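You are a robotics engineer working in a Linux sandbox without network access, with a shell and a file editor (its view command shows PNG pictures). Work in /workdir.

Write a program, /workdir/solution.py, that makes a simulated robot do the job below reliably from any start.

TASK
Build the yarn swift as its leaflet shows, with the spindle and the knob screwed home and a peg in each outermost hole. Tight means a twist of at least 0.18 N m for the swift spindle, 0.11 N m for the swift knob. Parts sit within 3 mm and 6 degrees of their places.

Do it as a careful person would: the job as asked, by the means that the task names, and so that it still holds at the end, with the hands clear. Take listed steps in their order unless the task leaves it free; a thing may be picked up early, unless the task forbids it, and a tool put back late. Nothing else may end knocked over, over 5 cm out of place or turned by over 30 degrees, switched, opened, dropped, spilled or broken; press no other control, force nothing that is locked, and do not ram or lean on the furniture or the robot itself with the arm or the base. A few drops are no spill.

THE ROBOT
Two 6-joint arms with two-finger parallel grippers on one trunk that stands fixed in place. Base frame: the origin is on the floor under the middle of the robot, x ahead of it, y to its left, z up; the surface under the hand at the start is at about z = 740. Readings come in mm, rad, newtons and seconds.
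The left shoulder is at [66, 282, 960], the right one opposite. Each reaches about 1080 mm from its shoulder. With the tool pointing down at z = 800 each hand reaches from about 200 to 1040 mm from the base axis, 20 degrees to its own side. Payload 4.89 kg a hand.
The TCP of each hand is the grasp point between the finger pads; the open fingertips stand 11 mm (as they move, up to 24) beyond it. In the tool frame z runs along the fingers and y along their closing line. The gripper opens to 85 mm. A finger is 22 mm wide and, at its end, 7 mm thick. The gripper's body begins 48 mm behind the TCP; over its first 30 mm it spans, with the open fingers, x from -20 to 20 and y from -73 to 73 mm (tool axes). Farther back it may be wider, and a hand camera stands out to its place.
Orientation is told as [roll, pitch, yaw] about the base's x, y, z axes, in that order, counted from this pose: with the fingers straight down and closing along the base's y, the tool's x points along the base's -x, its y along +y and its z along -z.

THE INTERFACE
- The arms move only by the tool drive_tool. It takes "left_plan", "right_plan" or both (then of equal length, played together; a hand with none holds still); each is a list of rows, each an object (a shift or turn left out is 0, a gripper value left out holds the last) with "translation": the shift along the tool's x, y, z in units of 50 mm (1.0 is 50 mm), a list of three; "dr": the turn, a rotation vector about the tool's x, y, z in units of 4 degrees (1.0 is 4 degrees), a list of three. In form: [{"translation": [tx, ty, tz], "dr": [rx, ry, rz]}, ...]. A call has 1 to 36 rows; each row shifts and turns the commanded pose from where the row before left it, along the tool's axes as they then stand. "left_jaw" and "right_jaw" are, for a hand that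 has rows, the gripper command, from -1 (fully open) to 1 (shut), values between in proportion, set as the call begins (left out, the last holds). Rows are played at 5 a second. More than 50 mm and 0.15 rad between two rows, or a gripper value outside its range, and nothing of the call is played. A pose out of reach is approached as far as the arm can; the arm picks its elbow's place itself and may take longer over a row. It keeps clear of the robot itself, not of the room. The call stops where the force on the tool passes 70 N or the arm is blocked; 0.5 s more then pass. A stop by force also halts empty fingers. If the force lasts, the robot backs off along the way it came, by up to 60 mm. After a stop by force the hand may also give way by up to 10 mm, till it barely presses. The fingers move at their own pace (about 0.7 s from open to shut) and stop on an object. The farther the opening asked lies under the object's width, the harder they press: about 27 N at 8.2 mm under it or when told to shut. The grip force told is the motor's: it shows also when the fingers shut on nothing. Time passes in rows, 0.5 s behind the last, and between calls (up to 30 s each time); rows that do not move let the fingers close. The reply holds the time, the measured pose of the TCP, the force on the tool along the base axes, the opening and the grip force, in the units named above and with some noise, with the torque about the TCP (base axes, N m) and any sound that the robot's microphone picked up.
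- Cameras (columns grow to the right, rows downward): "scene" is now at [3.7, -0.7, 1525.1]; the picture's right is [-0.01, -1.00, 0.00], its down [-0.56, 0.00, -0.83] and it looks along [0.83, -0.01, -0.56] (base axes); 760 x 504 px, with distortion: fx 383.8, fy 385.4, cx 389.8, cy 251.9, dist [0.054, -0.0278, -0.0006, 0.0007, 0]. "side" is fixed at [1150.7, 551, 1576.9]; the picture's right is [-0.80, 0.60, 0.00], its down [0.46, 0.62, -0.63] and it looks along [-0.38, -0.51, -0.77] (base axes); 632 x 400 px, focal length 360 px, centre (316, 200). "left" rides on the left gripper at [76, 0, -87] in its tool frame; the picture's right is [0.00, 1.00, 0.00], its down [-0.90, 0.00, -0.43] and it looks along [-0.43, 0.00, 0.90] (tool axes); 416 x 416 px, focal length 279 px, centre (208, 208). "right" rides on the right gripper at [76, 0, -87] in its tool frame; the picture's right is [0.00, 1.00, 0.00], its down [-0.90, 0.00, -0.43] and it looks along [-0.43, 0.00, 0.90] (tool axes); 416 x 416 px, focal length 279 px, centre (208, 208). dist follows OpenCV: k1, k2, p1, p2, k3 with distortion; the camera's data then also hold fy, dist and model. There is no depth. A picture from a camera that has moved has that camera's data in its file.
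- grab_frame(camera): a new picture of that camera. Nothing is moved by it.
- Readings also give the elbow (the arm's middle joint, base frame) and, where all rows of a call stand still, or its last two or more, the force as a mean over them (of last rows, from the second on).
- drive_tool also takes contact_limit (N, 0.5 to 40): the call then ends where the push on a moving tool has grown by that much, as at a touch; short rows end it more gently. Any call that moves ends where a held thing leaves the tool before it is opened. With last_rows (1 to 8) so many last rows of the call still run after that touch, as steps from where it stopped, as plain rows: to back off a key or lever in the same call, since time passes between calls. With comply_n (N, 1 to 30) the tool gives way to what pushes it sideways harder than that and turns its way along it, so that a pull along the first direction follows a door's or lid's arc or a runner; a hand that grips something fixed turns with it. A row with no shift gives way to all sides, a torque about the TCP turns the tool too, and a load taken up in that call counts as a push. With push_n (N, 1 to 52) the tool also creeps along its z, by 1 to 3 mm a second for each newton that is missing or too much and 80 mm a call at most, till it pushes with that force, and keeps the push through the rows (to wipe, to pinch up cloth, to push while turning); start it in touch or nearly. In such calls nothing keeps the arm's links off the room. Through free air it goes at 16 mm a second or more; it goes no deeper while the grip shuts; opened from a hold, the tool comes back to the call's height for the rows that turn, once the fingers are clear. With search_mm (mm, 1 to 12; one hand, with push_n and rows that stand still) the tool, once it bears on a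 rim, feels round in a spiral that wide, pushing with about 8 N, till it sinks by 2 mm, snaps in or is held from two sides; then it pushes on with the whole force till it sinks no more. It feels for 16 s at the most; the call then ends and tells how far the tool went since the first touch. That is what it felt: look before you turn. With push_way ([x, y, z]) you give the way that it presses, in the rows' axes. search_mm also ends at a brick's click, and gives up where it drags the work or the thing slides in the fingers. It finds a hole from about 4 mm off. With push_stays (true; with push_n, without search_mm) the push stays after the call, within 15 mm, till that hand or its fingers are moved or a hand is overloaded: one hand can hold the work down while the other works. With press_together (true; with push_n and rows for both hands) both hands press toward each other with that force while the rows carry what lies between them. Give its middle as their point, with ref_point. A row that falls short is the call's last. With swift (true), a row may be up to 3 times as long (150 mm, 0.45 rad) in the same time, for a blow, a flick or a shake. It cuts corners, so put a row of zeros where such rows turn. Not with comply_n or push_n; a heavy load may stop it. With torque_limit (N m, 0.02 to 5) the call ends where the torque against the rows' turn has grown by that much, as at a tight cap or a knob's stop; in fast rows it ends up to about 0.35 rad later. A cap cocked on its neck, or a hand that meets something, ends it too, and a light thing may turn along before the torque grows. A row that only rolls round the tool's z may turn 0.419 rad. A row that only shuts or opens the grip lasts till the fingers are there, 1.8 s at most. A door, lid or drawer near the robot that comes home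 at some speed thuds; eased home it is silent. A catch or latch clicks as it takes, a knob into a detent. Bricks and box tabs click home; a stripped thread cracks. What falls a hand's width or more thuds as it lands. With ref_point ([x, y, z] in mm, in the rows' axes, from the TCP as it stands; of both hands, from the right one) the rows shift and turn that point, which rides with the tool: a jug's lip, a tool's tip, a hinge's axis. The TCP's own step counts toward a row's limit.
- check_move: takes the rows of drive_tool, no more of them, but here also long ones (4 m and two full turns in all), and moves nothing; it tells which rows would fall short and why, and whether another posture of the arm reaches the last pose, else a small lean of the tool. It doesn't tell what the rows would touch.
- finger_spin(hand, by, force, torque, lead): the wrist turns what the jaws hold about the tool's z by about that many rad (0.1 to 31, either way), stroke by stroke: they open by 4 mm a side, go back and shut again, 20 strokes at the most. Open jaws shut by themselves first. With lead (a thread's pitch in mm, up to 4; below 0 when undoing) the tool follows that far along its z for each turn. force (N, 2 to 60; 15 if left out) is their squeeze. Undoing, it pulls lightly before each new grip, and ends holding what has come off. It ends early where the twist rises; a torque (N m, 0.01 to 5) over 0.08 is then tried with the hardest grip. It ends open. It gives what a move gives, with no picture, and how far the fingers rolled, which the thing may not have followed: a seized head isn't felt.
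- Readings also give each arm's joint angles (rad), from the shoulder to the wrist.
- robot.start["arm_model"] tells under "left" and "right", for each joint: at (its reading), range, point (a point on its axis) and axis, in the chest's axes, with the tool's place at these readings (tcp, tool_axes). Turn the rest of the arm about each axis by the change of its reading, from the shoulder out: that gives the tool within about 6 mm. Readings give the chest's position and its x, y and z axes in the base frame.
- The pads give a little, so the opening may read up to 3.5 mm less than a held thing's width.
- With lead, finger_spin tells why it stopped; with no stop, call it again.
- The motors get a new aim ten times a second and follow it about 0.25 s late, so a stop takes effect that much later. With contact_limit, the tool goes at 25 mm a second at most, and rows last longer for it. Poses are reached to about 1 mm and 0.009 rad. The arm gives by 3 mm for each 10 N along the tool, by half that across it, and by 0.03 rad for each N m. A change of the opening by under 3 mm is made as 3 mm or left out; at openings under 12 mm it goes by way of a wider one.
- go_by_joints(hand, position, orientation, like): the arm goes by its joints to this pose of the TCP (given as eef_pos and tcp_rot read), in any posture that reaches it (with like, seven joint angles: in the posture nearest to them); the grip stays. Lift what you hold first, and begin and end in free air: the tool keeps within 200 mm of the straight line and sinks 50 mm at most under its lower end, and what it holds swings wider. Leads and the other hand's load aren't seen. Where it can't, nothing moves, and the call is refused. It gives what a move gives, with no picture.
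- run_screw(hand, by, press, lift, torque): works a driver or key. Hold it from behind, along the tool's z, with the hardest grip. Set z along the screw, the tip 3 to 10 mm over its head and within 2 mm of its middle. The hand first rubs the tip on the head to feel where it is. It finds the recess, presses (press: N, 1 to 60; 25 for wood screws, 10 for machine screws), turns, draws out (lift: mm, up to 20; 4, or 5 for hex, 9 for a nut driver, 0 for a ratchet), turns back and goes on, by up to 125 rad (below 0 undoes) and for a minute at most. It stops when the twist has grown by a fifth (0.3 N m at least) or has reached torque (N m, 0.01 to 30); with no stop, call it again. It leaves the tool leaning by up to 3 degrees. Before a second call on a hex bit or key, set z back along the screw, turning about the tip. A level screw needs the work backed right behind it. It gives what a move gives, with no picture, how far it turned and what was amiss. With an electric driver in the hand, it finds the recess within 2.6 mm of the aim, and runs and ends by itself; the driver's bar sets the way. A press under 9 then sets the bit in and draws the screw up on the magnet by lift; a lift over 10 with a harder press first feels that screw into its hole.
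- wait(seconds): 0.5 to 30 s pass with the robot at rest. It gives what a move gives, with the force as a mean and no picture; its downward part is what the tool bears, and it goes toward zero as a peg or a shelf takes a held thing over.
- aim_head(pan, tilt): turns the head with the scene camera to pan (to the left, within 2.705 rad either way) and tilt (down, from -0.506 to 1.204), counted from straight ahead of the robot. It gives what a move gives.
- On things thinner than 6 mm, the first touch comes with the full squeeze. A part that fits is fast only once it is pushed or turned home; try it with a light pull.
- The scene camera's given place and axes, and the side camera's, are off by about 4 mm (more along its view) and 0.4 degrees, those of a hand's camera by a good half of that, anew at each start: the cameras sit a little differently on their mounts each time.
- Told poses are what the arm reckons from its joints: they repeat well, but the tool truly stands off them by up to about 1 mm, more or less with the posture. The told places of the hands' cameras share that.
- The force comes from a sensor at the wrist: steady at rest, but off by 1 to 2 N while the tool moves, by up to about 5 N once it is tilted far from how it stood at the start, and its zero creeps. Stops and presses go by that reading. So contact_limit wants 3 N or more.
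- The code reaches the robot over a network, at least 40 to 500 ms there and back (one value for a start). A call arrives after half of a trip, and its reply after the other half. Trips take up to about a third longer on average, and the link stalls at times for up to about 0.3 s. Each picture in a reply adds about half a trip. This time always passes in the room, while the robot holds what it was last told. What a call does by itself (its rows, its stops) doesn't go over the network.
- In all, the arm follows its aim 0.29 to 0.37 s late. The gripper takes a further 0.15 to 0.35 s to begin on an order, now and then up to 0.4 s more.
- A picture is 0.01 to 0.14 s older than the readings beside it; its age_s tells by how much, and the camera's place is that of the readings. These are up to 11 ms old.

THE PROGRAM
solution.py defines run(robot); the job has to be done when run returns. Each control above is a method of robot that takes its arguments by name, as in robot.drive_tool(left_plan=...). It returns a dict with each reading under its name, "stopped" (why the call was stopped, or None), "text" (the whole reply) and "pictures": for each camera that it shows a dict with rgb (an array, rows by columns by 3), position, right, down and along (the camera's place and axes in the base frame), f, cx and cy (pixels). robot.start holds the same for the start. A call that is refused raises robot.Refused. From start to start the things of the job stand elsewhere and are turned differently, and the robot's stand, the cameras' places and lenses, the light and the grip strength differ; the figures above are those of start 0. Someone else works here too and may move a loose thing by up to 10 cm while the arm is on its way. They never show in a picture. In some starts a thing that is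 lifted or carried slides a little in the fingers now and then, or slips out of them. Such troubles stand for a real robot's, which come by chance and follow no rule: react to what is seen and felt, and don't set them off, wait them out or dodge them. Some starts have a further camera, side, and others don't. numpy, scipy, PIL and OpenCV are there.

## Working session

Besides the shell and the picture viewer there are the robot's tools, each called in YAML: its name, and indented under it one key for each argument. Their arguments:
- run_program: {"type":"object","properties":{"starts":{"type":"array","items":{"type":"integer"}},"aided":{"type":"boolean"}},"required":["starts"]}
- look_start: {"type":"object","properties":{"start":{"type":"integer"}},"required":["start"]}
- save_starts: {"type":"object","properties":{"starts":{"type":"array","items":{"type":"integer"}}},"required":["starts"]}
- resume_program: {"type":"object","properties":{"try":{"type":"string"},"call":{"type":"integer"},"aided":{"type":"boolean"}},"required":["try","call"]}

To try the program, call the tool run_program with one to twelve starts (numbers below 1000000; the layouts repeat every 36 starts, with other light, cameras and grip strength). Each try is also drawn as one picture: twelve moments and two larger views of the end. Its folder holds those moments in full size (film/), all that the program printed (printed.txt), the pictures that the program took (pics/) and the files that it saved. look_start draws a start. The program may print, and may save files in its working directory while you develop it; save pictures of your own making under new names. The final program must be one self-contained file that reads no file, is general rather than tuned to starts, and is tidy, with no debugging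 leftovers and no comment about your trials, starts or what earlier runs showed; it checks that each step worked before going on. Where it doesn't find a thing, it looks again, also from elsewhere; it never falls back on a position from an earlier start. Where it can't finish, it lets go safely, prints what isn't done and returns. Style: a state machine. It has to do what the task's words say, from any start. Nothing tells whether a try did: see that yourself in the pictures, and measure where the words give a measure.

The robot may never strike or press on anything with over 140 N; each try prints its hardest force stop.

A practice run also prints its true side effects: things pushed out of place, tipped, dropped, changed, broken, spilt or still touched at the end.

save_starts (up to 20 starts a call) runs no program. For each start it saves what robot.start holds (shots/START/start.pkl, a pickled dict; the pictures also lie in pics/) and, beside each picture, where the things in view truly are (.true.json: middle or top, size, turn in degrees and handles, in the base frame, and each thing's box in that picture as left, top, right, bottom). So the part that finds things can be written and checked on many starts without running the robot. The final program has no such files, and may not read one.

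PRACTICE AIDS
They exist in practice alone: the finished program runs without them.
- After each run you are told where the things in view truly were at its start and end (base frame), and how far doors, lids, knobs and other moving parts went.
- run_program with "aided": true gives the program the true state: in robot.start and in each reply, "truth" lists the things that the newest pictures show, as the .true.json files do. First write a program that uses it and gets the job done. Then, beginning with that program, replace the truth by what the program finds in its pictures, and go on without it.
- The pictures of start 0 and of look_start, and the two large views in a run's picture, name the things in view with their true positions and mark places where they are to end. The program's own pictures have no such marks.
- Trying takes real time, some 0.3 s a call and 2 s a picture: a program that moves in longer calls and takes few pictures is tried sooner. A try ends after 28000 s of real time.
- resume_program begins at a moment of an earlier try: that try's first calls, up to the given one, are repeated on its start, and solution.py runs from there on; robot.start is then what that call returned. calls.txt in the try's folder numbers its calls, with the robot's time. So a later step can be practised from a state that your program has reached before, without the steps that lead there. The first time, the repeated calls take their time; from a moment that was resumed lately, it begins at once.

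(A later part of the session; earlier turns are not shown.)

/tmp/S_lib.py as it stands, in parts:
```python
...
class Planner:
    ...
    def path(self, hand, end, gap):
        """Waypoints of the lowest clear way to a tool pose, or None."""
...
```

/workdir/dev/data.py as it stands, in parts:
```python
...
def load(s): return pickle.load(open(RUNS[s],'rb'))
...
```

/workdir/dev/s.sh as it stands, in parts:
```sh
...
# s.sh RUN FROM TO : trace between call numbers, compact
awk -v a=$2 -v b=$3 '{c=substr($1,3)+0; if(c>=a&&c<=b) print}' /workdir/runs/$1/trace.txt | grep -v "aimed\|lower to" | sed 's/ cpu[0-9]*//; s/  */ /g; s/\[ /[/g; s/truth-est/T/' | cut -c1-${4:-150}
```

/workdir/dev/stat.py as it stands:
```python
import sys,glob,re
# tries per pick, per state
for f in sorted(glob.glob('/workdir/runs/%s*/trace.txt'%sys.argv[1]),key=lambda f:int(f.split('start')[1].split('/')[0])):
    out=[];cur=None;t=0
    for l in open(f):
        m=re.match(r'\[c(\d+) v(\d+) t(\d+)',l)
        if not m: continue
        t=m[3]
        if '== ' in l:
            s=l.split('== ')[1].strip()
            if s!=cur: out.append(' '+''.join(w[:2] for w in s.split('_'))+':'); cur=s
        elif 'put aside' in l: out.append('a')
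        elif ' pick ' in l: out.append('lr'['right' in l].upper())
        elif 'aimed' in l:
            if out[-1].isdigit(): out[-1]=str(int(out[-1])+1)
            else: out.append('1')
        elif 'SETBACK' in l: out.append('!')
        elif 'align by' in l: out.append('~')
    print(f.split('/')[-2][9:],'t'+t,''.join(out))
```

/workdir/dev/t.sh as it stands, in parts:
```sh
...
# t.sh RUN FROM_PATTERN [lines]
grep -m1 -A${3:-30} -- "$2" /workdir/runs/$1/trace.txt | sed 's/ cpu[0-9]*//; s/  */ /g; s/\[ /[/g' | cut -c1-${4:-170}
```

```bash
cd /workdir; cat dev/data.py dev/resume.py dev/t_plan.py; nproc; free -g; python dev/stat.py 020
```

```text
import pickle,glob,sys,numpy as np
sys.path.insert(0,'/workdir')
def lib(upto='z'):
    import types
    m=types.ModuleType('S'); sys.modules['S']=m; src='\n\n\n'.join(open(f).read() for f in sorted(glob.glob('/workdir/src/*.py')) if f.split('/')[-1][0]<=upto)
    open('/tmp/S_lib.py','w').write(src); exec(compile(src,'/tmp/S_lib.py','exec'),m.__dict__); return m
RUNS={int(f.split('start')[1].split('/')[0]):f for f in sorted(glob.glob('/workdir/runs/01[78]_*/data.pkl'))}
def load(s): return pickle.load(open(RUNS[s],'rb'))
def true_parts(S,truth):
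    out=[]
    sh={'swift foot':S.SWIFT_FOOT,'cross foot':S.CROSS_FOOT,'nylon washer':S.WASHER,'swift arm':S.ARM,'yarn peg':S.PEG,'swift spindle':S.SPINDLE,'swift knob':S.KNOB,'peg holder':S.HOLDER,'yarn swift project board':S.BOARD}
    for t in truth:
        if t['name'] not in sh: continue
        s=sh[t['name']]; yaw=t['yaw']+(90 if s in(S.HOLDER,S.BOARD) and (s is S.BOARD or t['size'][0]<100) else 0)
        p=S.Part(t['name'],s,S.pose(t['centre'],S.turn(S.UP*yaw*S.DEG)@S.turn(S.AHEAD*t['tilt']*S.DEG))); p.tilt=t['tilt']; out.append(p)
    return out
class FH:
    def __init__(s,tool,gap): s.tool,s.gap,s.held=tool,gap,None
def views(S,d,board):
    cams={c:S.Camera() for c in('left','right','scene')}; V=[]
    for v in d['views']:
        w=S.View(v['pic'],cams[v['cam']],board,FH(v['tool'],v['gap']) if v['cam']!='scene' else None); w.tag=v['tag']; w.cam=v['cam']; V.append(w)
    return V,cams
def draw(S,view,parts,others=(),sc=2,reach=2):
    import cv2
    im=view.rgb.copy(); im[view.clear==0]*=0.6; im[view.clear==0,2]+=40
    im=cv2.resize(im.clip(0,255).astype(np.uint8),None,fx=sc,fy=sc,interpolation=cv2.INTER_CUBIC)
    for p in parts:
        m=S.Match(view,[p],[o for o in list(others)+list(parts) if o is not p and o.pose is not None],reach)
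        if not m.size: continue
        px=view.project(m.points)[0]
        for a,pl,e in zip(px,m.plain,m.errors()):
            f=lambda q:tuple(int(round(((c+.5)*sc-.5)*8)) for c in q)
            good=pl>0.3 and abs(e)<1.5
            cv2.circle(im,f(a),8,(0,255,255) if good else (255,0,255),-1,cv2.LINE_AA,3)
    return im
def sheet(ims,cols,out='m'):
    import cv2
    ims=list(ims)
    while len(ims)%cols: ims.append(ims[0]*0)
    cv2.imwrite(f'/workdir/view/{out}.png',np.vstack([np.hstack(ims[i:i+cols]) for i in range(0,len(ims),cols)])[...,::-1])
def setup(S,s):
    d=load(s); P=true_parts(S,d['truth']); board=[p for p in P if p.shape is S.BOARD][0]
    V,cams=views(S,d,board)
    for cam in('left','right'):
        bar=sorted([p for p in P if p.name==('swift arm' if cam=='left' else 'cross foot')],key=lambda p:-p.position[1])[0]
        S.fit([S.Part('b',bar.shape,bar.pose)],[v for v in V if v.cam==cam and v.tag=='cal'],(),S.RESTING,(8,5,3,2,2),cams[cam])
    return P,board,V
import sys,pickle,os
# resume.py RUN STATE [n] -> solution.py that continues from that state; prints the call number
sn=[s for s in pickle.load(open(sys.argv[1]+'/trace.pkl','rb'))['snaps'] if s['state']==sys.argv[2]][int(sys.argv[3]) if len(sys.argv)>3 else 0]
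open('/tmp/res_hook.py','w').write('RESUME = %r\n'%pickle.dumps(sn))
os.system('python /workdir/dev/build.py /workdir/dev/trace.py /tmp/res_hook.py '+' '.join(sys.argv[4:])); print('call',sn['call'])
import sys,time,json; sys.path.insert(0,'/workdir/dev')
from data import *
S=lib('f'); np.set_printoptions(precision=0,suppress=True,linewidth=160)
class R: pass
def scene_of(s):
    st=pickle.load(open(f'/workdir/shots/{s}/start.pkl','rb')); T={}
    for f in glob.glob(f'/workdir/shots/{s}/pics/*.true.json'):
        for t in json.load(open(f))['things']: T[(t['name'],tuple(t['centre']))]=t
    P=true_parts(S,T.values()); sc=S.Scene(); by=lambda n:[p for p in P if p.name==n]
    x=by('cross foot')[0]; yaw=S.wrap(S.bearing(x.pose[:3,0]),np.pi); R0=S.turn(S.UP*yaw)
    sc.board.pose=S.pose(x.position+R0@[0,255,-13.5],R0); sc.leaflet.pose=sc.board.pose; sc.holder.pose=S.pose(x.position+R0@[0,-80,2],R0)
    for p,d in zip(sc.pegs,(-50,0,50,100)): p.pose=S.pose(sc.holder.position+R0@[d,0,46.5])
    for ps,n in(([sc.foot],'swift foot'),([sc.cross_foot],'cross foot'),(sc.arms,'swift arm'),(sc.washers,'nylon washer'),([sc.spindle],'swift spindle'),([sc.knob],'swift knob')):
        for p,q in zip(ps,sorted(by(n),key=lambda q:q.tilt)): p.pose=q.pose
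    r=R(); r.start=st; hands=[S.Hand(r,'left',1),S.Hand(r,'right',-1)]
    for h in hands: h.tool=h.aim=S.pose((480,400*h.side,1020),S.TOOL_DOWN)
    return sc,hands
if __name__=='__main__':
  for s in ([int(a) for a in sys.argv[1:]] or range(36)):
    sc,hands=scene_of(s); pl=S.Planner(sc,hands); t=time.time()
    if any(p.pose is None for p in sc.parts): print(s,'missing'); continue
    sc.choose_site(); out=f'{s} site {sc.site[:2,3]} {S.bearing(sc.site[:3,0])/S.DEG:.0f} way {[p.name for p in sc.in_the_way()]}'
    for p in sc.in_the_way(): p.pose=sc.free_places(p,[(p.pose[:3,:3],0)])[0][0]
    F=sc.site; z=lambda h:S.moved(F,S.UP*h)
    steps=[(sc.foot,F,0,20),(sc.cross_foot,F@S.CROSSWISE,6.5,30),(sc.spindle,z(44.5),0,30),'hold',(sc.washers[0],z(43),0,70),(sc.arms[0],z(55),0,60),(sc.arms[1],z(55)@S.CROSSWISE,6.5,60),(sc.washers[1],z(67),0,50),(sc.knob,z(90),0,30),'hold']+[(p,F@S.pose(q),0,40) for p,q in zip(sc.pegs,S.ring(155,98.5,4))]
    for st in steps:
        if st=='hold':
            tool=S.pose(F[:3,3]+S.UP*(38 if sc.knob not in sc.built else 100),S.TOOL_DOWN)
            c=[pl.hold(pl.other(h),tool)[0]+S.Posture(h.side,tool).strain() for h in hands]; out+=f' H{min(c):.1f}'; continue
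        p,g,drop,rise=st; m=pl.move(p,[(q,0) for q in S.turns_of(p.shape,S.moved(g,S.UP*drop))],rise,p is sc.knob)
        out+=f' {p.name[:2]}:'+(f'{m.hand.name[0]}{m.grip.lean/S.DEG:.0f}/{m.cost:.1f}' if m else 'NONE'); p.pose=g if p is not sc.spindle else z(38.5); sc.built.append(p)
    print(out,'%.0fs'%(time.time()-t),flush=True)
2
               total        used        free      shared  buff/cache   available
Mem:               3           0           3           0           0           3
Swap:              0           0           0
0 t1651  SU: CLSI: FO:L1 CRFO:R14!R11 SP:aR1R14!1L1 TISP: LOWA:L1 LOAR:L4 UPAR:L1 UPWA:L1 KN:R1 TIKN:!!!!! PE:R1L1R
1 t1178  SU: CLSI: FO:L1 CRFO:R1 SP:L14!1R1 TISP: LOWA:L2 LOAR:L5 UPAR:L1 UPWA:L1 KN:aL1!3aL1!1aL1aL1!2
2 t1215  SU: CLSI: FO:L1 CRFO:R1 SP:aR1R1 TISP:! LOWA:L1 LOAR:L!L!L!L!L!L!L!L!
3 t1651  SU: CLSI: FO:R1 CRFO:R1 SP:aR1aR1aR1aR1aR1!aR1aR1aR1aR1aR1!aR1aR1aR1aR1aR1!aR1aR1aR1aR1aR1!aR1aR1aR1aR1aR1!aR1aR1aR
5 t423  SU: CLSI: FO:L!L!L!L!L!L!L!L!
10 t410  SU: CLSI: FO:L!L!L!L!L!L!L!L!
12 t751  SU: CLSI:aL1 FO:L1 CRFO:aaR1R5 SP:L!L!L!L!L!L!L!L!
13 t1122  SU: CLSI: FO:L1 CRFO:L1 SP:L11 TISP: LOWA:L4 LOAR:L1 UPAR:L1 UPWA:L1 KN:L1 TIKN:!!!!!!!!
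19 t1652  SU: CLSI: FO:L1 CRFO:R1 SP:L3 TISP: LOWA:L1 LOAR:L1 UPAR:L1 UPWA:L1 KN:L1 TIKN: PE:~L1R!R1R1aR1aR1aR1aR1aR1!aR!aR!1aR1aR1aR1aR1
27 t1652  SU: CLSI: FO:L1 CRFO:R!L1 SP:L1 TISP: LOWA:L1 LOAR:L11 UPAR:L1 UPWA:a!a!a!a!L5 KN:L1!L4 TIKN:!!!!! PE:~R!
```

```bash
cd /workdir && grep -h calibrated runs/020_*/trace.txt | cut -c1-120; python - <<'E'
import sys; sys.path.insert(0,'dev')
import pickle
d=pickle.load(open('runs/020_start5/trace.pkl','rb'))
for t in d['views'][5]['truth']: print(t)
print(len(d['views']))
E
cat dev/ed.py; ls dev
```

```text
[c22 v9 t30 cpu2] calibrated left [-0.5 -1.8 -2.6] [-0.2 -0.1  0.2]
[c41 v18 t61 cpu3] calibrated right [-1.2  0.6 -0.4] [-0.   0.1  0.1]
[c22 v9 t33 cpu2] calibrated left [1.4 0.5 1.4] [ 0.   0.1 -0. ]
[c41 v18 t66 cpu3] calibrated right [ 0.4 -1.1 -2.8] [-0.3 -0.2  0.1]
[c22 v9 t35 cpu2] calibrated left [0.3 1.4 0.2] [ 0.1 -0.1  0. ]
[c41 v18 t67 cpu4] calibrated right [-0.8  0.6  0.5] [0.2 0.2 0.1]
[c22 v9 t34 cpu2] calibrated left [ 2.7 -1.5  0.1] [0.1 0.1 0.2]
[c41 v18 t67 cpu3] calibrated right [ 0.  -2.9 -6. ] [-0.1  0.2  0.2]
[c22 v9 t33 cpu2] calibrated left [ 0.3  0.4 -1. ] [ 0.2 -0.1  0.3]
[c41 v18 t66 cpu4] calibrated right [ 0.5  0.8 -0.5] [-0.1  0.4 -0. ]
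[c22 v9 t31 cpu2] calibrated left [-1.7 -1.3  1.2] [-0.1 -0.  -0.1]
[c41 v18 t62 cpu3] calibrated right [-0.  -0.5 -1.7] [ 0.1  0.  -0.1]
[c22 v9 t33 cpu2] calibrated left [0.1 1.4 0.7] [-0.1  0.  -0. ]
[c41 v18 t64 cpu4] calibrated right [ 1.  -0.8 -0.8] [-0.2  0.  -0.2]
[c22 v9 t30 cpu2] calibrated left [ 0.7  0.5 -4.1] [-0.  -0.2  0.1]
[c41 v18 t60 cpu3] calibrated right [-0.7 -1.4 -2.8] [-0.2 -0.1  0.1]
[c22 v9 t36 cpu2] calibrated left [-2.1  1.3  3.1] [-0.3  0.1 -0.1]
[c41 v18 t72 cpu3] calibrated right [ 0.7 -1.  -1.6] [-0.1 -0.   0. ]
[c22 v9 t31 cpu2] calibrated left [-1.9 -3.1 -1.9] [ 0.1 -0.1  0.1]
[c41 v18 t61 cpu3] calibrated right [ 1.1 -0.1  0.1] [-0.2  0.   0.1]
{'name': 'swift foot', 'centre': [800.0, 105.0, 758.0], 'size': [240.0, 40.0, 18.0], 'yaw': -94.0, 'tilt': 0, 'foot_top_z': [749.0, 767.0]}
{'name': 'cross foot', 'centre': [799.0, -224.0, 758.0], 'size': [240.0, 40.0, 18.0], 'yaw': 0.0, 'tilt': 180, 'foot_top_z': [749.0, 767.0]}
{'name': 'nylon washer', 'centre': [610.0, 32.0, 750.0], 'size': [36.0, 36.0, 8.0], 'yaw': 150.0, 'tilt': 22, 'foot_top_z': [738.0, 763.0]}
{'name': 'nylon washer', 'centre': [953.0, 141.0, 753.0], 'size': [36.0, 36.0, 8.0], 'yaw': 14.0, 'tilt': 0, 'foot_top_z': [749.0, 757.0]}
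{'name': 'swift arm', 'centre': [795.0, 286.0, 757.0], 'size': [340.0, 30.0, 16.0], 'yaw': 0.0, 'tilt': 0, 'foot_top_z': [749.0, 765.0]}
{'name': 'swift arm', 'centre': [794.0, 361.0, 757.0], 'size': [340.0, 30.0, 16.0], 'yaw': 0.0, 'tilt': 180, 'foot_top_z': [749.0, 765.0]}
{'name': 'yarn peg', 'centre': [750.0, -305.0, 806.0], 'size': [14.0, 14.0, 99.0], 'yaw': -90.0, 'tilt': 0, 'foot_top_z': [757.0, 856.0]}
{'name': 'yarn peg', 'centre': [800.0, -304.0, 806.0], 'size': [14.0, 14.0, 99.0], 'yaw': -90.0, 'tilt': 0, 'foot_top_z': [757.0, 856.0]}
{'name': 'yarn peg', 'centre': [850.0, -304.0, 806.0], 'size': [14.0, 14.0, 99.0], 'yaw': -90.0, 'tilt': 0, 'foot_top_z': [757.0, 856.0]}
{'name': 'yarn peg', 'centre': [900.0, -304.0, 806.0], 'size': [14.0, 14.0, 99.0], 'yaw': -90.0, 'tilt': 0, 'foot_top_z': [757.0, 856.0]}
{'name': 'swift spindle', 'centre': [778.0, -363.0, 755.0], 'size': [30.0, 30.0, 89.0], 'yaw': 93.0, 'tilt': 90, 'foot_top_z': [737.0, 772.0]}
{'name': 'swift knob', 'centre': [743.0, -86.0, 760.0], 'size': [32.0, 32.0, 22.0], 'yaw': -33.0, 'tilt': 0, 'foot_top_z': [749.0, 771.0]}
{'name': 'yarn swift project board', 'centre': [797.0, 31.0, 744.0], 'size': [760.0, 360.0, 9.0], 'yaw': -90.0, 'tilt': 0, 'foot_top_z': [740.0, 749.0]}
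{'name': 'peg holder', 'centre': [800.0, -304.0, 760.0], 'size': [48.0, 250.0, 22.0], 'yaw': -90.0, 'tilt': 0, 'foot_top_z': [749.0, 771.0]}
98
def rep(f,old,new,n=1):
    f='/workdir/'+f; s=open(f).read(); assert s.count(old)==n,(f,s.count(old),old[:60]); open(f,'w').write(s.replace(old,new))
def between(f,a,b,new):
    f='/workdir/'+f; s=open(f).read(); assert s.count(a)==1,(f,s.count(a),a); i=s.index(a); j=s.index(b,i+1) if b else len(s); open(f,'w').write(s[:i]+new+s[j:])
base.py
build.py
collect.py
data.py
e1.py
e10.py
e2.py
e3.py
e4.py
e5.py
e6.py
e7.py
e8.py
e9.py
ed.py
meas.py
meas2.py
mont.py
resume.py
s.sh
sheet.py
show.py
stat.py
t.sh
t_cal.py
t_cal2.py
t_find.py
t_plan.py
tab.py
tr.py
trace.py
```

```bash
cd /workdir && sed 's/ cpu[0-9]*//; s/  */ /g; s/\[ /[/g; s/truth-est/T/' runs/020_start13/trace.txt | grep -v "survey" | cut -c1-150 | head -150
```

```text
[c0 v0 t0] == SURVEY
[c22 v9 t33] calibrated left [0.3 0.4 -1. ] [0.2 -0.1 0.3]
[c41 v18 t66] calibrated right [0.5 0.8 -0.5] [-0.1 0.4 -0. ]
[c41 v18 t66] == CLEAR_SITE
[c41 v18 t66] site [740.9 209.6 757.9] tilt0.0 yaw136.2 []
[c41 v18 t66] == FOOT
[c45 v20 t88] located swift foot [801.9 169.8 757.9] tilt0.0 yaw153.4 | T [-0.9 -0.8 0.1] tilt0 yaw153.0
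[c45 v20 t88] pick swift foot left lean0 cost0.5 open56 grip [0. 0. 16.5] goal [740.9 209.6 757.9] tilt0.0 yaw136.2
[c52 v21 t104] picked gap 39.9
[c54 v22 t106] grip change [-0.1 -0.9 0.1] [-0. 0.3 -0.2] score 0.76 | T [1.5 -0.6 -0.1] tilt1 yaw137.0
[c55 v22 t108] aimed err [0.2 0.1 -0.1] at [740.9 209.6 761.9]
[c56 v22 t110] lower to 751.9: touched True z 758.1
[c63 v24 t122] located swift foot [742. 208.3 757.9] tilt0.0 yaw136.1 | T [0. 0.7 0.1] tilt0 yaw136.0
[c63 v24 t122] == CROSS_FOOT
[c67 v26 t132] located cross foot [785.5 15.7 758.1] tilt180.0 yaw1.2 | T [0.5 1.3 -0.1] tilt180 yaw1.0
[c67 v26 t132] pick cross foot left lean0 cost2.8 open56 grip [-35. 0. 18.5] goal [742. 208.3 763.4] tilt180.0 yaw46.1
[c73 v27 t144] picked gap 39.9
[c77 v29 t149] grip change [-0.1 0.1 0. ] [-0. -0.2 -0.3] score 0.86 | T [-0.1 0.2 0.6] tilt180 yaw46.0
[c77 v29 t149] swift 0.84 [742. 208.5 757.9] tilt0.0 yaw136.1 | T [-0. 0.5 0.1] tilt0 yaw136.0
[c78 v29 t151] aimed err [0. 0.3 0. ] at [742. 208.5 770.9]
[c79 v29 t154] lower to 762.4: touched False z 762.8
[c79 v29 t154] lower to 762.4: touched False z 762.8
[c86 v31 t165] swift 0.93 [741.9 208.3 757.8] tilt0.0 yaw136.1 | T [0.1 0.7 0.2] tilt0 yaw136.0
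[c86 v31 t165] height_in_seat cross foot -0.1 | T [-0. 0.5 0.1] tilt0 yaw136.0
[c86 v31 t165] == SPINDLE
[c92 v34 t177] located spindle [586.7 196.7 754.6] tilt91.2 yaw-63.1 | T [0.3 1.3 -0.6] tilt90 yaw123.0
[c92 v34 t177] pick spindle left lean-45 cost3.0 open46 grip [-10.3 0. 8. ] goal [741.9 208.3 802.3] tilt0.0 yaw1.1
[c98 v35 t191] picked gap 28.8
[c102 v37 t198] grip change [-1.4 -0.8 -1.4] [-0. -0.3 0. ] score 0.79 | T [-0.7 0.2 0.2] tilt2 yaw117.0
[c102 v37 t198] swift 0.88 [742.8 208.3 757.7] tilt0.1 yaw136.0 | T [-0.8 0.7 0.3] tilt0 yaw136.0
[c105 v37 t202] aimed err [0.9 -0.5 -0.1] at [742.8 208.3 815.2]
[c106 v37 t204] lower to 805.2: touched True z 811.4
[c111 v39 t210] grip change [0. 0.3 -0. ] [0. -0. -0.] score 0.89 | T [-0.3 1. 0. ] tilt2 yaw116.0
[c111 v39 t210] swift 0.88 [743.1 208.4 757.7] tilt0.1 yaw135.9 | T [-1.1 0.6 0.3] tilt0 yaw136.0
[c113 v39 t213] aimed err [-0.2 -0.2 -0.1] at [744.2 208.4 815.2]
[c114 v39 t215] lower to 805.2: touched True z 811.6
[c116 v39 t218] aimed err [-0.3 0.1 -0.2] at [743.4 209.6 815.2]
[c117 v39 t220] lower to 805.2: touched True z 811.4
[c119 v39 t222] aimed err [0.2 0. -0.1] at [742.1 209.1 815.2]
[c120 v39 t224] lower to 805.2: touched True z 811.0
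[c122 v39 t227] aimed err [-0.1 -0.7 0.3] at [742.1 207.7 815.2]
[c123 v39 t229] lower to 805.2: touched True z 810.7
[c125 v39 t232] aimed err [0.5 0.2 0.2] at [743.4 207.3 815.2]
[c126 v39 t234] lower to 805.2: touched True z 811.4
[c131 v41 t239] grip change [-0.2 -0.2 -0.2] [0. -0. -0.] score 0.86 | T [0.4 0.9 0. ] tilt2 yaw116.0
[c131 v41 t239] swift 0.88 [743.1 208.4 757.9] tilt0.1 yaw135.9 | T [-1.1 0.6 0.1] tilt0 yaw136.0
[c132 v41 t241] aimed err [0.4 -0.4 -0. ] at [745.2 208.5 815.4]
[c133 v41 t243] lower to 805.4: touched True z 811.5
[c135 v41 t246] aimed err [0.1 0.3 -0.2] at [744.6 210. 815.4]
[c136 v41 t248] lower to 805.4: touched True z 811.8
[c139 v41 t251] aimed err [-0.5 -0.5 -0.1] at [743. 210.7 815.4]
[c140 v41 t254] lower to 805.4: touched True z 811.8
[c143 v41 t257] aimed err [0.2 -0.5 0.1] at [741.5 210. 815.4]
[c144 v41 t259] lower to 805.4: touched True z 811.6
[c146 v41 t262] aimed err [-0. 0.2 0.1] at [740.8 208.5 815.4]
[c147 v41 t265] lower to 805.4: touched False z 804.9
[c148 v41 t266] lower to 801.4: touched False z 802.0
[c155 v43 t279] swift 0.83 [741.2 208.5 758. ] tilt0.1 yaw136.1 | T [-0.2 0.5 0. ] tilt0 yaw136.0
[c155 v43 t279] height_in_seat spindle -1.0 | T [-2. 0.5 -0.4] tilt0 yaw117.0
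[c155 v43 t279] == TIGHTEN_SPINDLE
[c163 v43 t303] pressing right [662.8 127. 791.3] tilt134.5 yaw-134.2 off [-0.2 -0.4 -0.8]
[c165 v44 t305] swift 0.79 [741.1 208.6 757.9] tilt0.1 yaw136.0 | T [-0.1 0.4 0.1] tilt0 yaw136.0
[c168 v44 t375] spin {'hand': 'left', 'by': 28, 'lead': 1.0, 'torque': 0.27} -> None 18.326 z 801.5
[c169 v44 t438] spin {'hand': 'left', 'by': 20, 'lead': 1.0, 'torque': 0.27} -> None 15.708 z 801.0
[c170 v44 t461] spin {'hand': 'left', 'by': 14, 'lead': 1.0, 'torque': 0.27} -> the twist at the wrist rose to the torque asked for 0.681 z 800.5
[c181 v47 t484] swift 0.76 [741.1 208.9 758. ] tilt0.1 yaw136.0 | T [-0.1 1.1 0. ] tilt0 yaw136.0
[c181 v47 t484] height_in_seat spindle -0.2 | T [-0.1 1. -5.5] tilt0 yaw-73.0
[c181 v47 t484] == LOWER_WASHER
[c185 v49 t492] located washer [954.1 138.9 753.1] tilt0.0 yaw58.5 | T [0.9 1.1 -0.1] tilt0 yaw-53.0
[c185 v49 t492] pick washer left lean-8 cost2.3 open52 grip [0. 0. 22.5] goal [741.1 209. 801. ] tilt0.1 yaw61.0
[c191 v50 t506] picked gap 35.7
[c195 v52 t510] grip change [-0.5 -0.9 0.2] [0. 0.1 -0. ] score 0.79 | T [0.5 1.2 0.7] tilt0 yaw-50.0
[c195 v52 t510] swift 0.78 [741.6 208.9 758. ] tilt0.1 yaw135.9 | T [0.4 1.1 -0. ] tilt180 yaw46.0
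[c196 v52 t512] aimed err [0.5 0.1 -0.1] at [741.7 209. 849. ]
[c197 v52 t515] lower to 839.0: touched True z 844.0
[c202 v54 t520] grip change [0.8 -0. -0. ] [0. 0.2 0. ] score 0.78 | T [0.8 1.2 -0.8] tilt0 yaw-50.0
[c202 v54 t520] swift 0.77 [741.5 208.8 758.1] tilt0.2 yaw135.9 | T [-0.5 1.2 -0.1] tilt0 yaw136.0
[c203 v54 t522] aimed err [0.1 0.2 0. ] at [742.8 208.9 849.1]
[c204 v54 t525] lower to 839.1: touched True z 844.7
[c206 v54 t527] aimed err [0.3 -0. -0.3] at [742. 210. 849.1]
[c207 v54 t529] lower to 839.1: touched True z 845.0
[c211 v54 t534] aimed err [-0.5 -0.7 -0.1] at [740.6 209.6 849.1]
[c212 v54 t537] lower to 839.1: touched False z 838.6
[c213 v54 t542] lower to 800.1: touched True z 800.9
[c220 v56 t553] swift 0.73 [741.4 209.1 758.1] tilt0.2 yaw136.2 | T [-0.4 0.9 -0.1] tilt0 yaw136.0
[c220 v56 t553] height_in_seat washer 0.2 | T [-0.6 1.1 -0.1] tilt0 yaw-50.0
[c220 v56 t553] == LOWER_ARM
[c224 v58 t565] located arm [774.8 526.4 756.9] tilt0.0 yaw1.2 | T [0.2 0.6 0.1] tilt0 yaw1.0
[c224 v58 t565] pick arm left lean0 cost0.8 open46 grip [0. 0. 18.7] goal [741.5 209.2 813.1] tilt0.2 yaw-43.8
[c230 v59 t579] picked gap 30.0
[c234 v61 t585] grip change [-0.6 -1.2 -0.1] [-0. -0. -0.] score 0.82 | T [0.8 -0.3 -0.4] tilt0 yaw-44.0
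[c234 v61 t585] swift 0.65 [741.2 208.8 758.2] tilt0.1 yaw136.2 | T [-0.2 1.2 -0.2] tilt0 yaw136.0
[c235 v61 t586] aimed err [-0. 0.5 0.8] at [741.2 208.9 853.2]
[c236 v61 t590] lower to 843.2: touched False z 842.7
[c237 v61 t594] lower to 812.2: touched False z 812.9
[c244 v63 t607] swift 0.85 [741.3 208.8 758.1] tilt0.1 yaw136.3 | T [-0.3 1.2 -0.1] tilt0 yaw136.0
[c244 v63 t607] height_in_seat arm 0.6 | T [0.8 1.1 -0.2] tilt0 yaw-44.0
[c244 v63 t607] == UPPER_ARM
[c248 v65 t618] located arm [773.6 601.4 757. ] tilt180.0 yaw1.3 | T [0.4 0.6 0. ] tilt180 yaw1.0
[c248 v65 t618] pick arm left lean0 cost2.4 open46 grip [35. 0. 20.7] goal [741.4 208.9 818.6] tilt179.9 yaw46.3
[c254 v66 t633] picked gap 30.0
[c258 v68 t639] grip change [0.5 -0.2 0. ] [-0. -0.3 0. ] score 0.77 | T [0.6 1.3 -0.1] tilt180 yaw46.0
[c258 v68 t639] swift 0.71 [740.9 208.9 758. ] tilt0.1 yaw135.9 | T [0.1 1.1 -0. ] tilt0 yaw136.0 armyaw136.0
[c259 v68 t641] aimed err [0.2 -0.2 -0.3] at [741. 209. 845.1]
[c260 v68 t644] lower to 835.1: touched False z 835.2
[c261 v68 t647] lower to 817.6: touched False z 817.2
[c268 v70 t658] swift 0.81 [741. 209.1 758.1] tilt0.2 yaw136.0 | T [0. 0.9 -0.1] tilt0 yaw136.0 armyaw135.4
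[c268 v70 t658] height_in_seat arm 0.1 | T [0. 2. -0.1] tilt0 yaw-45.0
[c268 v70 t658] == UPPER_WASHER
[c272 v72 t666] located washer [765.3 458.9 752.8] tilt0.0 yaw-101.6 | T [0.7 1.1 0.2] tilt0 yaw-163.0
[c272 v72 t666] pick washer left lean0 cost1.4 open52 grip [0. 0. 22.5] goal [741. 209.2 825.1] tilt0.2 yaw-119.0
[c278 v73 t682] picked gap 35.9
[c282 v75 t687] grip change [-0.5 -0.3 0.1] [-0. 0. -0.1] score 0.67 | T [0.1 0.7 0.2] tilt0 yaw179.0
[c282 v75 t687] swift 0.92 [740.8 209.4 758.1] tilt0.2 yaw135.8 | T [0.2 0.6 -0.1] tilt0 yaw136.0 armyaw135.5
[c283 v75 t689] aimed err [0.2 -0.4 0.1] at [740.8 209.6 849.1]
[c284 v75 t692] lower to 839.1: touched False z 839.5
[c285 v75 t695] lower to 824.1: touched False z 824.5
[c292 v77 t706] swift 0.77 [740.5 209.7 758.1] tilt0.2 yaw136.1 | T [0.5 0.3 -0.1] tilt0 yaw136.0 armyaw135.6
[c292 v77 t706] height_in_seat washer -0.4 | T [0.2 0.4 -0.1] tilt0 yaw179.0
[c292 v77 t706] == KNOB
[c298 v80 t717] located knob [736.1 330.4 760.3] tilt0.0 yaw99.5 | T [-0.1 0.6 -0.3] tilt0 yaw11.0
[c298 v80 t717] pick knob left lean0 cost0.1 open48 grip [0. 0. 20.] goal [740.6 210. 848.1] tilt0.2 yaw91.1
[c304 v81 t732] picked gap 31.3
[c308 v83 t736] grip change [-0.3 -0.7 0. ] [-0. 0.2 -0. ] score 0.80 | T [-0.1 0.4 -0.3] tilt0 yaw4.0
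[c308 v83 t736] swift 0.89 [740.9 209.4 758. ] tilt0.1 yaw135.8 | T [0.1 0.6 -0. ] tilt0 yaw136.0 armyaw135.5
[c310 v83 t740] aimed err [-0.4 0.2 0.9] at [741. 209.6 856. ]
[c311 v83 t742] lower to 847.0: touched True z 848.7
[c312 v83 t772] spin {'hand': 'left', 'by': 6.283185307179586, 'lead': 1.25, 'torque': 0.17} -> None 6.283 z 868.0
[c318 v85 t781] swift 0.82 [739.5 208. 758. ] tilt0.1 yaw136.4 | T [1.5 2. -0. ] tilt0 yaw136.0 armyaw135.9
[c318 v85 t781] height_in_seat knob -0.2 | T [-0. 0.4 -1. ] tilt0 yaw5.0
[c318 v85 t781] == TIGHTEN_KNOB
[c324 v85 t805] STOP stopped in row 9 (right hand): the arm was blocked (forearm on something outside); the commanded pose is now the measured one
[c324 v85 t805] SETBACK the right arm was stopped: stopped in row 9 (right hand): the arm was blocked (forearm on something outside); the commanded po
[c344 v93 t835] swift 0.80 [740.8 209.4 758.2] tilt0.2 yaw136.1 | T [0.2 0.6 -0.2] tilt0 yaw136.0 armyaw135.7
[c344 v93 t835] == TIGHTEN_KNOB
[c348 v93 t849] STOP stopped in row 9 (right hand): the arm was blocked (forearm on something outside); the commanded pose is now the measured one
[c348 v93 t849] SETBACK the right arm was stopped: stopped in row 9 (right hand): the arm was blocked (forearm on something outside); the commanded po
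[c368 v101 t879] swift 0.76 [740.7 209.5 758.4] tilt0.2 yaw136.0 | T [0.3 0.5 -0.4] tilt0 yaw136.0 armyaw135.3
[c368 v101 t879] == TIGHTEN_KNOB
[c372 v101 t894] STOP stopped in row 9 (right hand): the arm was blocked (forearm on something outside); the commanded pose is now the measured one
[c372 v101 t894] SETBACK the right arm was stopped: stopped in row 9 (right hand): the arm was blocked (forearm on something outside); the commanded p
[c392 v109 t923] swift 0.76 [740.6 209.6 758.6] tilt0.2 yaw136.0 | T [0.4 0.4 -0.6] tilt0 yaw136.0 armyaw135.3
[c392 v109 t923] == TIGHTEN_KNOB
[c396 v109 t938] STOP stopped in row 9 (right hand): the arm was blocked (forearm on something outside); the commanded pose is now the measured one
[c396 v109 t938] SETBACK the right arm was stopped: stopped in row 9 (right hand): the arm was blocked (forearm on something outside); the commanded p
[c416 v117 t968] swift 0.76 [740.6 209.6 758.8] tilt0.2 yaw136.1 | T [0.4 0.4 -0.8] tilt0 yaw136.0 armyaw135.3
[c416 v117 t968] == TIGHTEN_KNOB
[c420 v117 t982] STOP stopped in row 8 (right hand): the arm was blocked (forearm on something outside); the commanded pose is now the measured one
[c420 v117 t982] SETBACK the right arm was stopped: stopped in row 8 (right hand): the arm was blocked (forearm on something outside); the commanded p
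[c440 v125 t1012] swift 0.76 [740.3 209.6 758.9] tilt0.2 yaw136.1 | T [0.7 0.4 -0.9] tilt0 yaw136.0 armyaw135.1
```

```bash
cd /workdir && for s in 0 1; do echo "--- $s"; awk '/== SPINDLE/{f=1} /== TIGHTEN_SPINDLE/{f=0} f' runs/020_start$s/trace.txt | sed 's/ cpu[0-9]*//; s/  */ /g; s/\[ /[/g; s/truth-est/T/' | grep -v "survey\|aimed" | awk '/lower to/{printf "%s ", $NF; next} {print}' | cut -c1-210; done
```

```text
--- 0
[c229 v52 t364] == SPINDLE
[c235 v55 t376] located spindle [658.4 -246.1 764.6] tilt90.6 yaw0.1 | T [-0.4 -0.9 -0.6] tilt90 yaw-3.0
[c235 v55 t376] put aside spindle
[c235 v55 t376] pick spindle right lean91 cost2.7 open46 grip [19.5 0. 18.5] goal [675. -172.6 763.8] tilt90.0 yaw-30.0
[c241 v56 t393] picked gap 29.6
[c243 v57 t395] grip change [0.6 -0.3 0.7] [-0. -1.1 0.2] score 0.63 | T [-0.4 -0.2 0.1] tilt90 yaw53.0
764.8 [c254 v60 t415] located spindle [675.3 -172.4 764.5] tilt89.9 yaw151.3 | T [-0.3 -0.6 -0.5] tilt90 yaw-30.0
[c254 v60 t415] pick spindle right lean45 cost2.7 open46 grip [10.3 0. 8. ] goal [722.9 84.7 803.2] tilt0.0 yaw-44.2
[c260 v61 t433] picked gap 30.0
[c264 v63 t440] grip change [0.7 -0.5 -0.5] [-0. -0. -0.] score 0.60 | T [-0.7 0. -2. ] tilt3 yaw142.0
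[c264 v63 t440] swift 0.94 [723.1 84.9 758.3] tilt0.1 yaw135.8 | T [-0.1 -0.9 -0.3] tilt0 yaw-44.0
813.9 [c271 v65 t449] grip change [1.9 -0.2 0.4] [0. 2.7 0. ] score 0.66 | T [-2.8 0.3 -4.1] tilt4 yaw142.0
[c271 v65 t449] swift 0.93 [723.5 85. 758.1] tilt0.1 yaw135.8 | T [-0.5 -1. -0.1] tilt0 yaw-44.0
814.9 814.9 814.8 814.9 814.9 [c293 v67 t476] grip change [0.1 -0. -0.3] [0. 0.3 0. ] score 0.65 | T [-2.4 1.3 -3.3] tilt6 yaw142.0
[c293 v67 t476] swift 0.90 [723.2 84.9 758. ] tilt0.1 yaw135.8 | T [-0.2 -0.9 0. ] tilt0 yaw-44.0
815.1 814.9 815.2 815.1 815.0 815.1 815.3 815.2 [c321 v67 t512] SETBACK the spindle does not go into its place
[c324 v68 t520] grip change [0. 0. 0.] [-0. -0. -0.] score 0.06 | T [3.2 1.1 1.9] tilt96 yaw135.0
761.4 [c347 v76 t551] swift 0.90 [722.5 84.3 758.7] tilt0.1 yaw135.7 | T [0.5 -0.3 -0.7] tilt0 yaw-44.0
[c347 v76 t551] == SPINDLE
[c353 v79 t568] located spindle [719.4 -165.3 764.4] tilt91.8 yaw-80.6 | T [-0.4 -0.7 -0.4] tilt90 yaw93.0
[c353 v79 t568] pick spindle left lean45 cost3.1 open46 grip [7.1 0. 11.1] goal [722.6 84.3 803.2] tilt0.1 yaw-104.3
[c360 v80 t588] picked gap 29.6
[c364 v82 t594] grip change [1.1 -0.1 1.9] [-0. -6.5 0.1] score 0.69 | T [1.2 2.3 2. ] tilt6 yaw85.0
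[c364 v82 t594] swift 0.80 [722.7 81.8 758.5] tilt0.0 yaw135.6 | T [0.3 2.2 -0.5] tilt0 yaw-44.0
806.4 801.5 [c375 v84 t616] swift 0.81 [723.1 83.1 758.3] tilt0.0 yaw135.6 | T [-0.1 0.9 -0.3] tilt0 yaw-44.0
[c375 v84 t616] height_in_seat spindle -2.4 | T [0.3 2.2 -1. ] tilt0 yaw83.0
--- 1
[c88 v31 t176] == SPINDLE
[c94 v34 t190] located spindle [830.2 -60.2 763.2] tilt90.4 yaw86.8 | T [0.8 0.2 0.8] tilt90 yaw87.0
[c94 v34 t190] pick spindle left lean-45 cost3.2 open46 grip [-10.3 0. 8. ] goal [740.8 58.4 801.8] tilt0.0 yaw-162.5
[c101 v35 t215] picked gap 29.2
[c105 v37 t223] grip change [0.1 -1.6 0.1] [0.1 -0.1 -0.1] score 0.81 | T [1.7 0.2 -0.6] tilt0 yaw130.0
[c105 v37 t223] swift 0.83 [739.5 58.2 757.9] tilt0.2 yaw-12.4 | T [1.5 -0.2 0.1] tilt180 yaw77.0
811.0 [c112 v39 t233] grip change [-0.1 -0.3 -0.1] [-0.1 0.1 0.1] score 0.86 | T [2. -0.1 -0.4] tilt0 yaw131.0
[c112 v39 t233] swift 0.73 [738.7 59. 758.5] tilt0.3 yaw-12.1 | T [2.3 0. -0.5] tilt0 yaw167.0
811.2 811.2 811.9 811.2 812.1 [c135 v41 t269] grip change [0. 0. 0.] [-0.1 0.1 0.1] score 0.86 | T [2.1 -0.5 0.1] tilt1 yaw131.0
[c135 v41 t269] swift 0.82 [738.7 59.5 758.7] tilt0.3 yaw-12.3 | T [2.3 -0.5 -0.7] tilt0 yaw167.0
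812.0 811.8 812.0 811.8 812.0 812.0 811.9 811.7 [c164 v41 t317] SETBACK the spindle does not go into its place
[c167 v42 t328] grip change [0.3 2.6 0.3] [-0.1 -0.2 0.1] score 0.89 | T [0.9 -0.4 -0.5] tilt90 yaw-30.0
763.9 [c191 v50 t365] swift 0.93 [739.8 58.6 757.9] tilt0.2 yaw-12.5 | T [1.2 0.4 0.1] tilt0 yaw167.0
[c191 v50 t365] == SPINDLE
[c197 v53 t382] located spindle [695.5 -163.2 762.7] tilt89.8 yaw-29.0 | T [0.5 0.2 0.3] tilt90 yaw-30.0
[c197 v53 t382] pick spindle right lean-45 cost2.8 open46 grip [-10.3 0. 8. ] goal [739.7 58.7 802.4] tilt0.2 yaw47.5
[c203 v54 t398] picked gap 28.8
[c207 v56 t404] grip change [-0.5 -0.2 -0.5] [-0.2 -0.1 0.2] score 0.77 | T [-0.3 -1.3 1.4] tilt1 yaw-72.0
[c207 v56 t404] swift 0.90 [740.5 58.9 757.5] tilt0.1 yaw-12.6 | T [0.5 0.1 0.5] tilt0 yaw167.0
804.7 801.1 [c217 v58 t426] swift 0.90 [739.6 59.2 757.4] tilt0.0 yaw-12.4 | T [0.4 -0.2 0.6] tilt0 yaw168.0
[c217 v58 t426] height_in_seat spindle -2.1 | T [-0.5 0.1 0. ] tilt0 yaw-72.0
```

```bash
cd /workdir && ls runs/020_start13; grep -n "^32[0-5]" runs/020_start13/calls.txt | cut -c1-400; python - <<'E'
import pickle,numpy as np
st=pickle.load(open('shots/13/start.pkl','rb'))
print(st['arm_model']['right']); print([k for k in st])
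E
```

```text
calls.txt
film
film.png
pics
printed.txt
solution.py
trace.pkl
trace.txt
320:320 796.4 s drive_tool
321:321 797.6 s drive_tool
322:322 799.5 s drive_tool
323:323 801.5 s drive_tool
324:324 804.9 s drive_tool
325:325 807.3 s drive_tool
{'at': [0.17628, 0.40125, 0.0, 1.45752, 1.8586, 1.56992, 0.17645], 'range': [[-2.96706, 2.96706], [-1.65806, 1.95477], [0.0, 0.0], [0.03491, 2.86234], [-1.15192, 4.76475], [-2.96706, 2.96706], [-3.05433, 3.05433]], 'point': [[60.0, -420.0, 0.0], [35.8, -284.1, 0.0], [35.8, -284.1, 0.0], [222.2, -384.0, 391.3], [592.2, -318.1, 280.0], [570.0, -193.1, 280.0], [668.4, -175.4, 180.0]], 'axis': [[0.0, 0.0, 1.0], [-0.1754, 0.9845, 0.0], [0.0, 0.0, 0.0], [-0.1754, 0.9845, 0.0], [0.1754, -0.9845, 0.0], [-0.9845, -0.1754, 0.0], [-0.0002, 0.0009, -1.0]], 'slides': [False, False, False, False, False, False, False], 'tcp': [668.4, -175.3, 37.9], 'tool_axes': [[-1.0, 0.0001, 0.0002], [0.0001, 1.0, 0.0009], [-0.0002, 0.0009, -1.0]]}
['stopped', 'text', 'time', 'left_eef_pos', 'left_tcp_rot', 'left_wrist_force', 'left_wrist_torque', 'left_finger_gap', 'left_gripper_force', 'left_joint angles', 'left_elbow', 'right_eef_pos', 'right_tcp_rot', 'right_wrist_force', 'right_wrist_torque', 'right_finger_gap', 'right_gripper_force', 'right_joint angles', 'right_elbow', 'chest position', 'chest axes', 'head pan, tilt', 'pictures', 'arm_model']
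```

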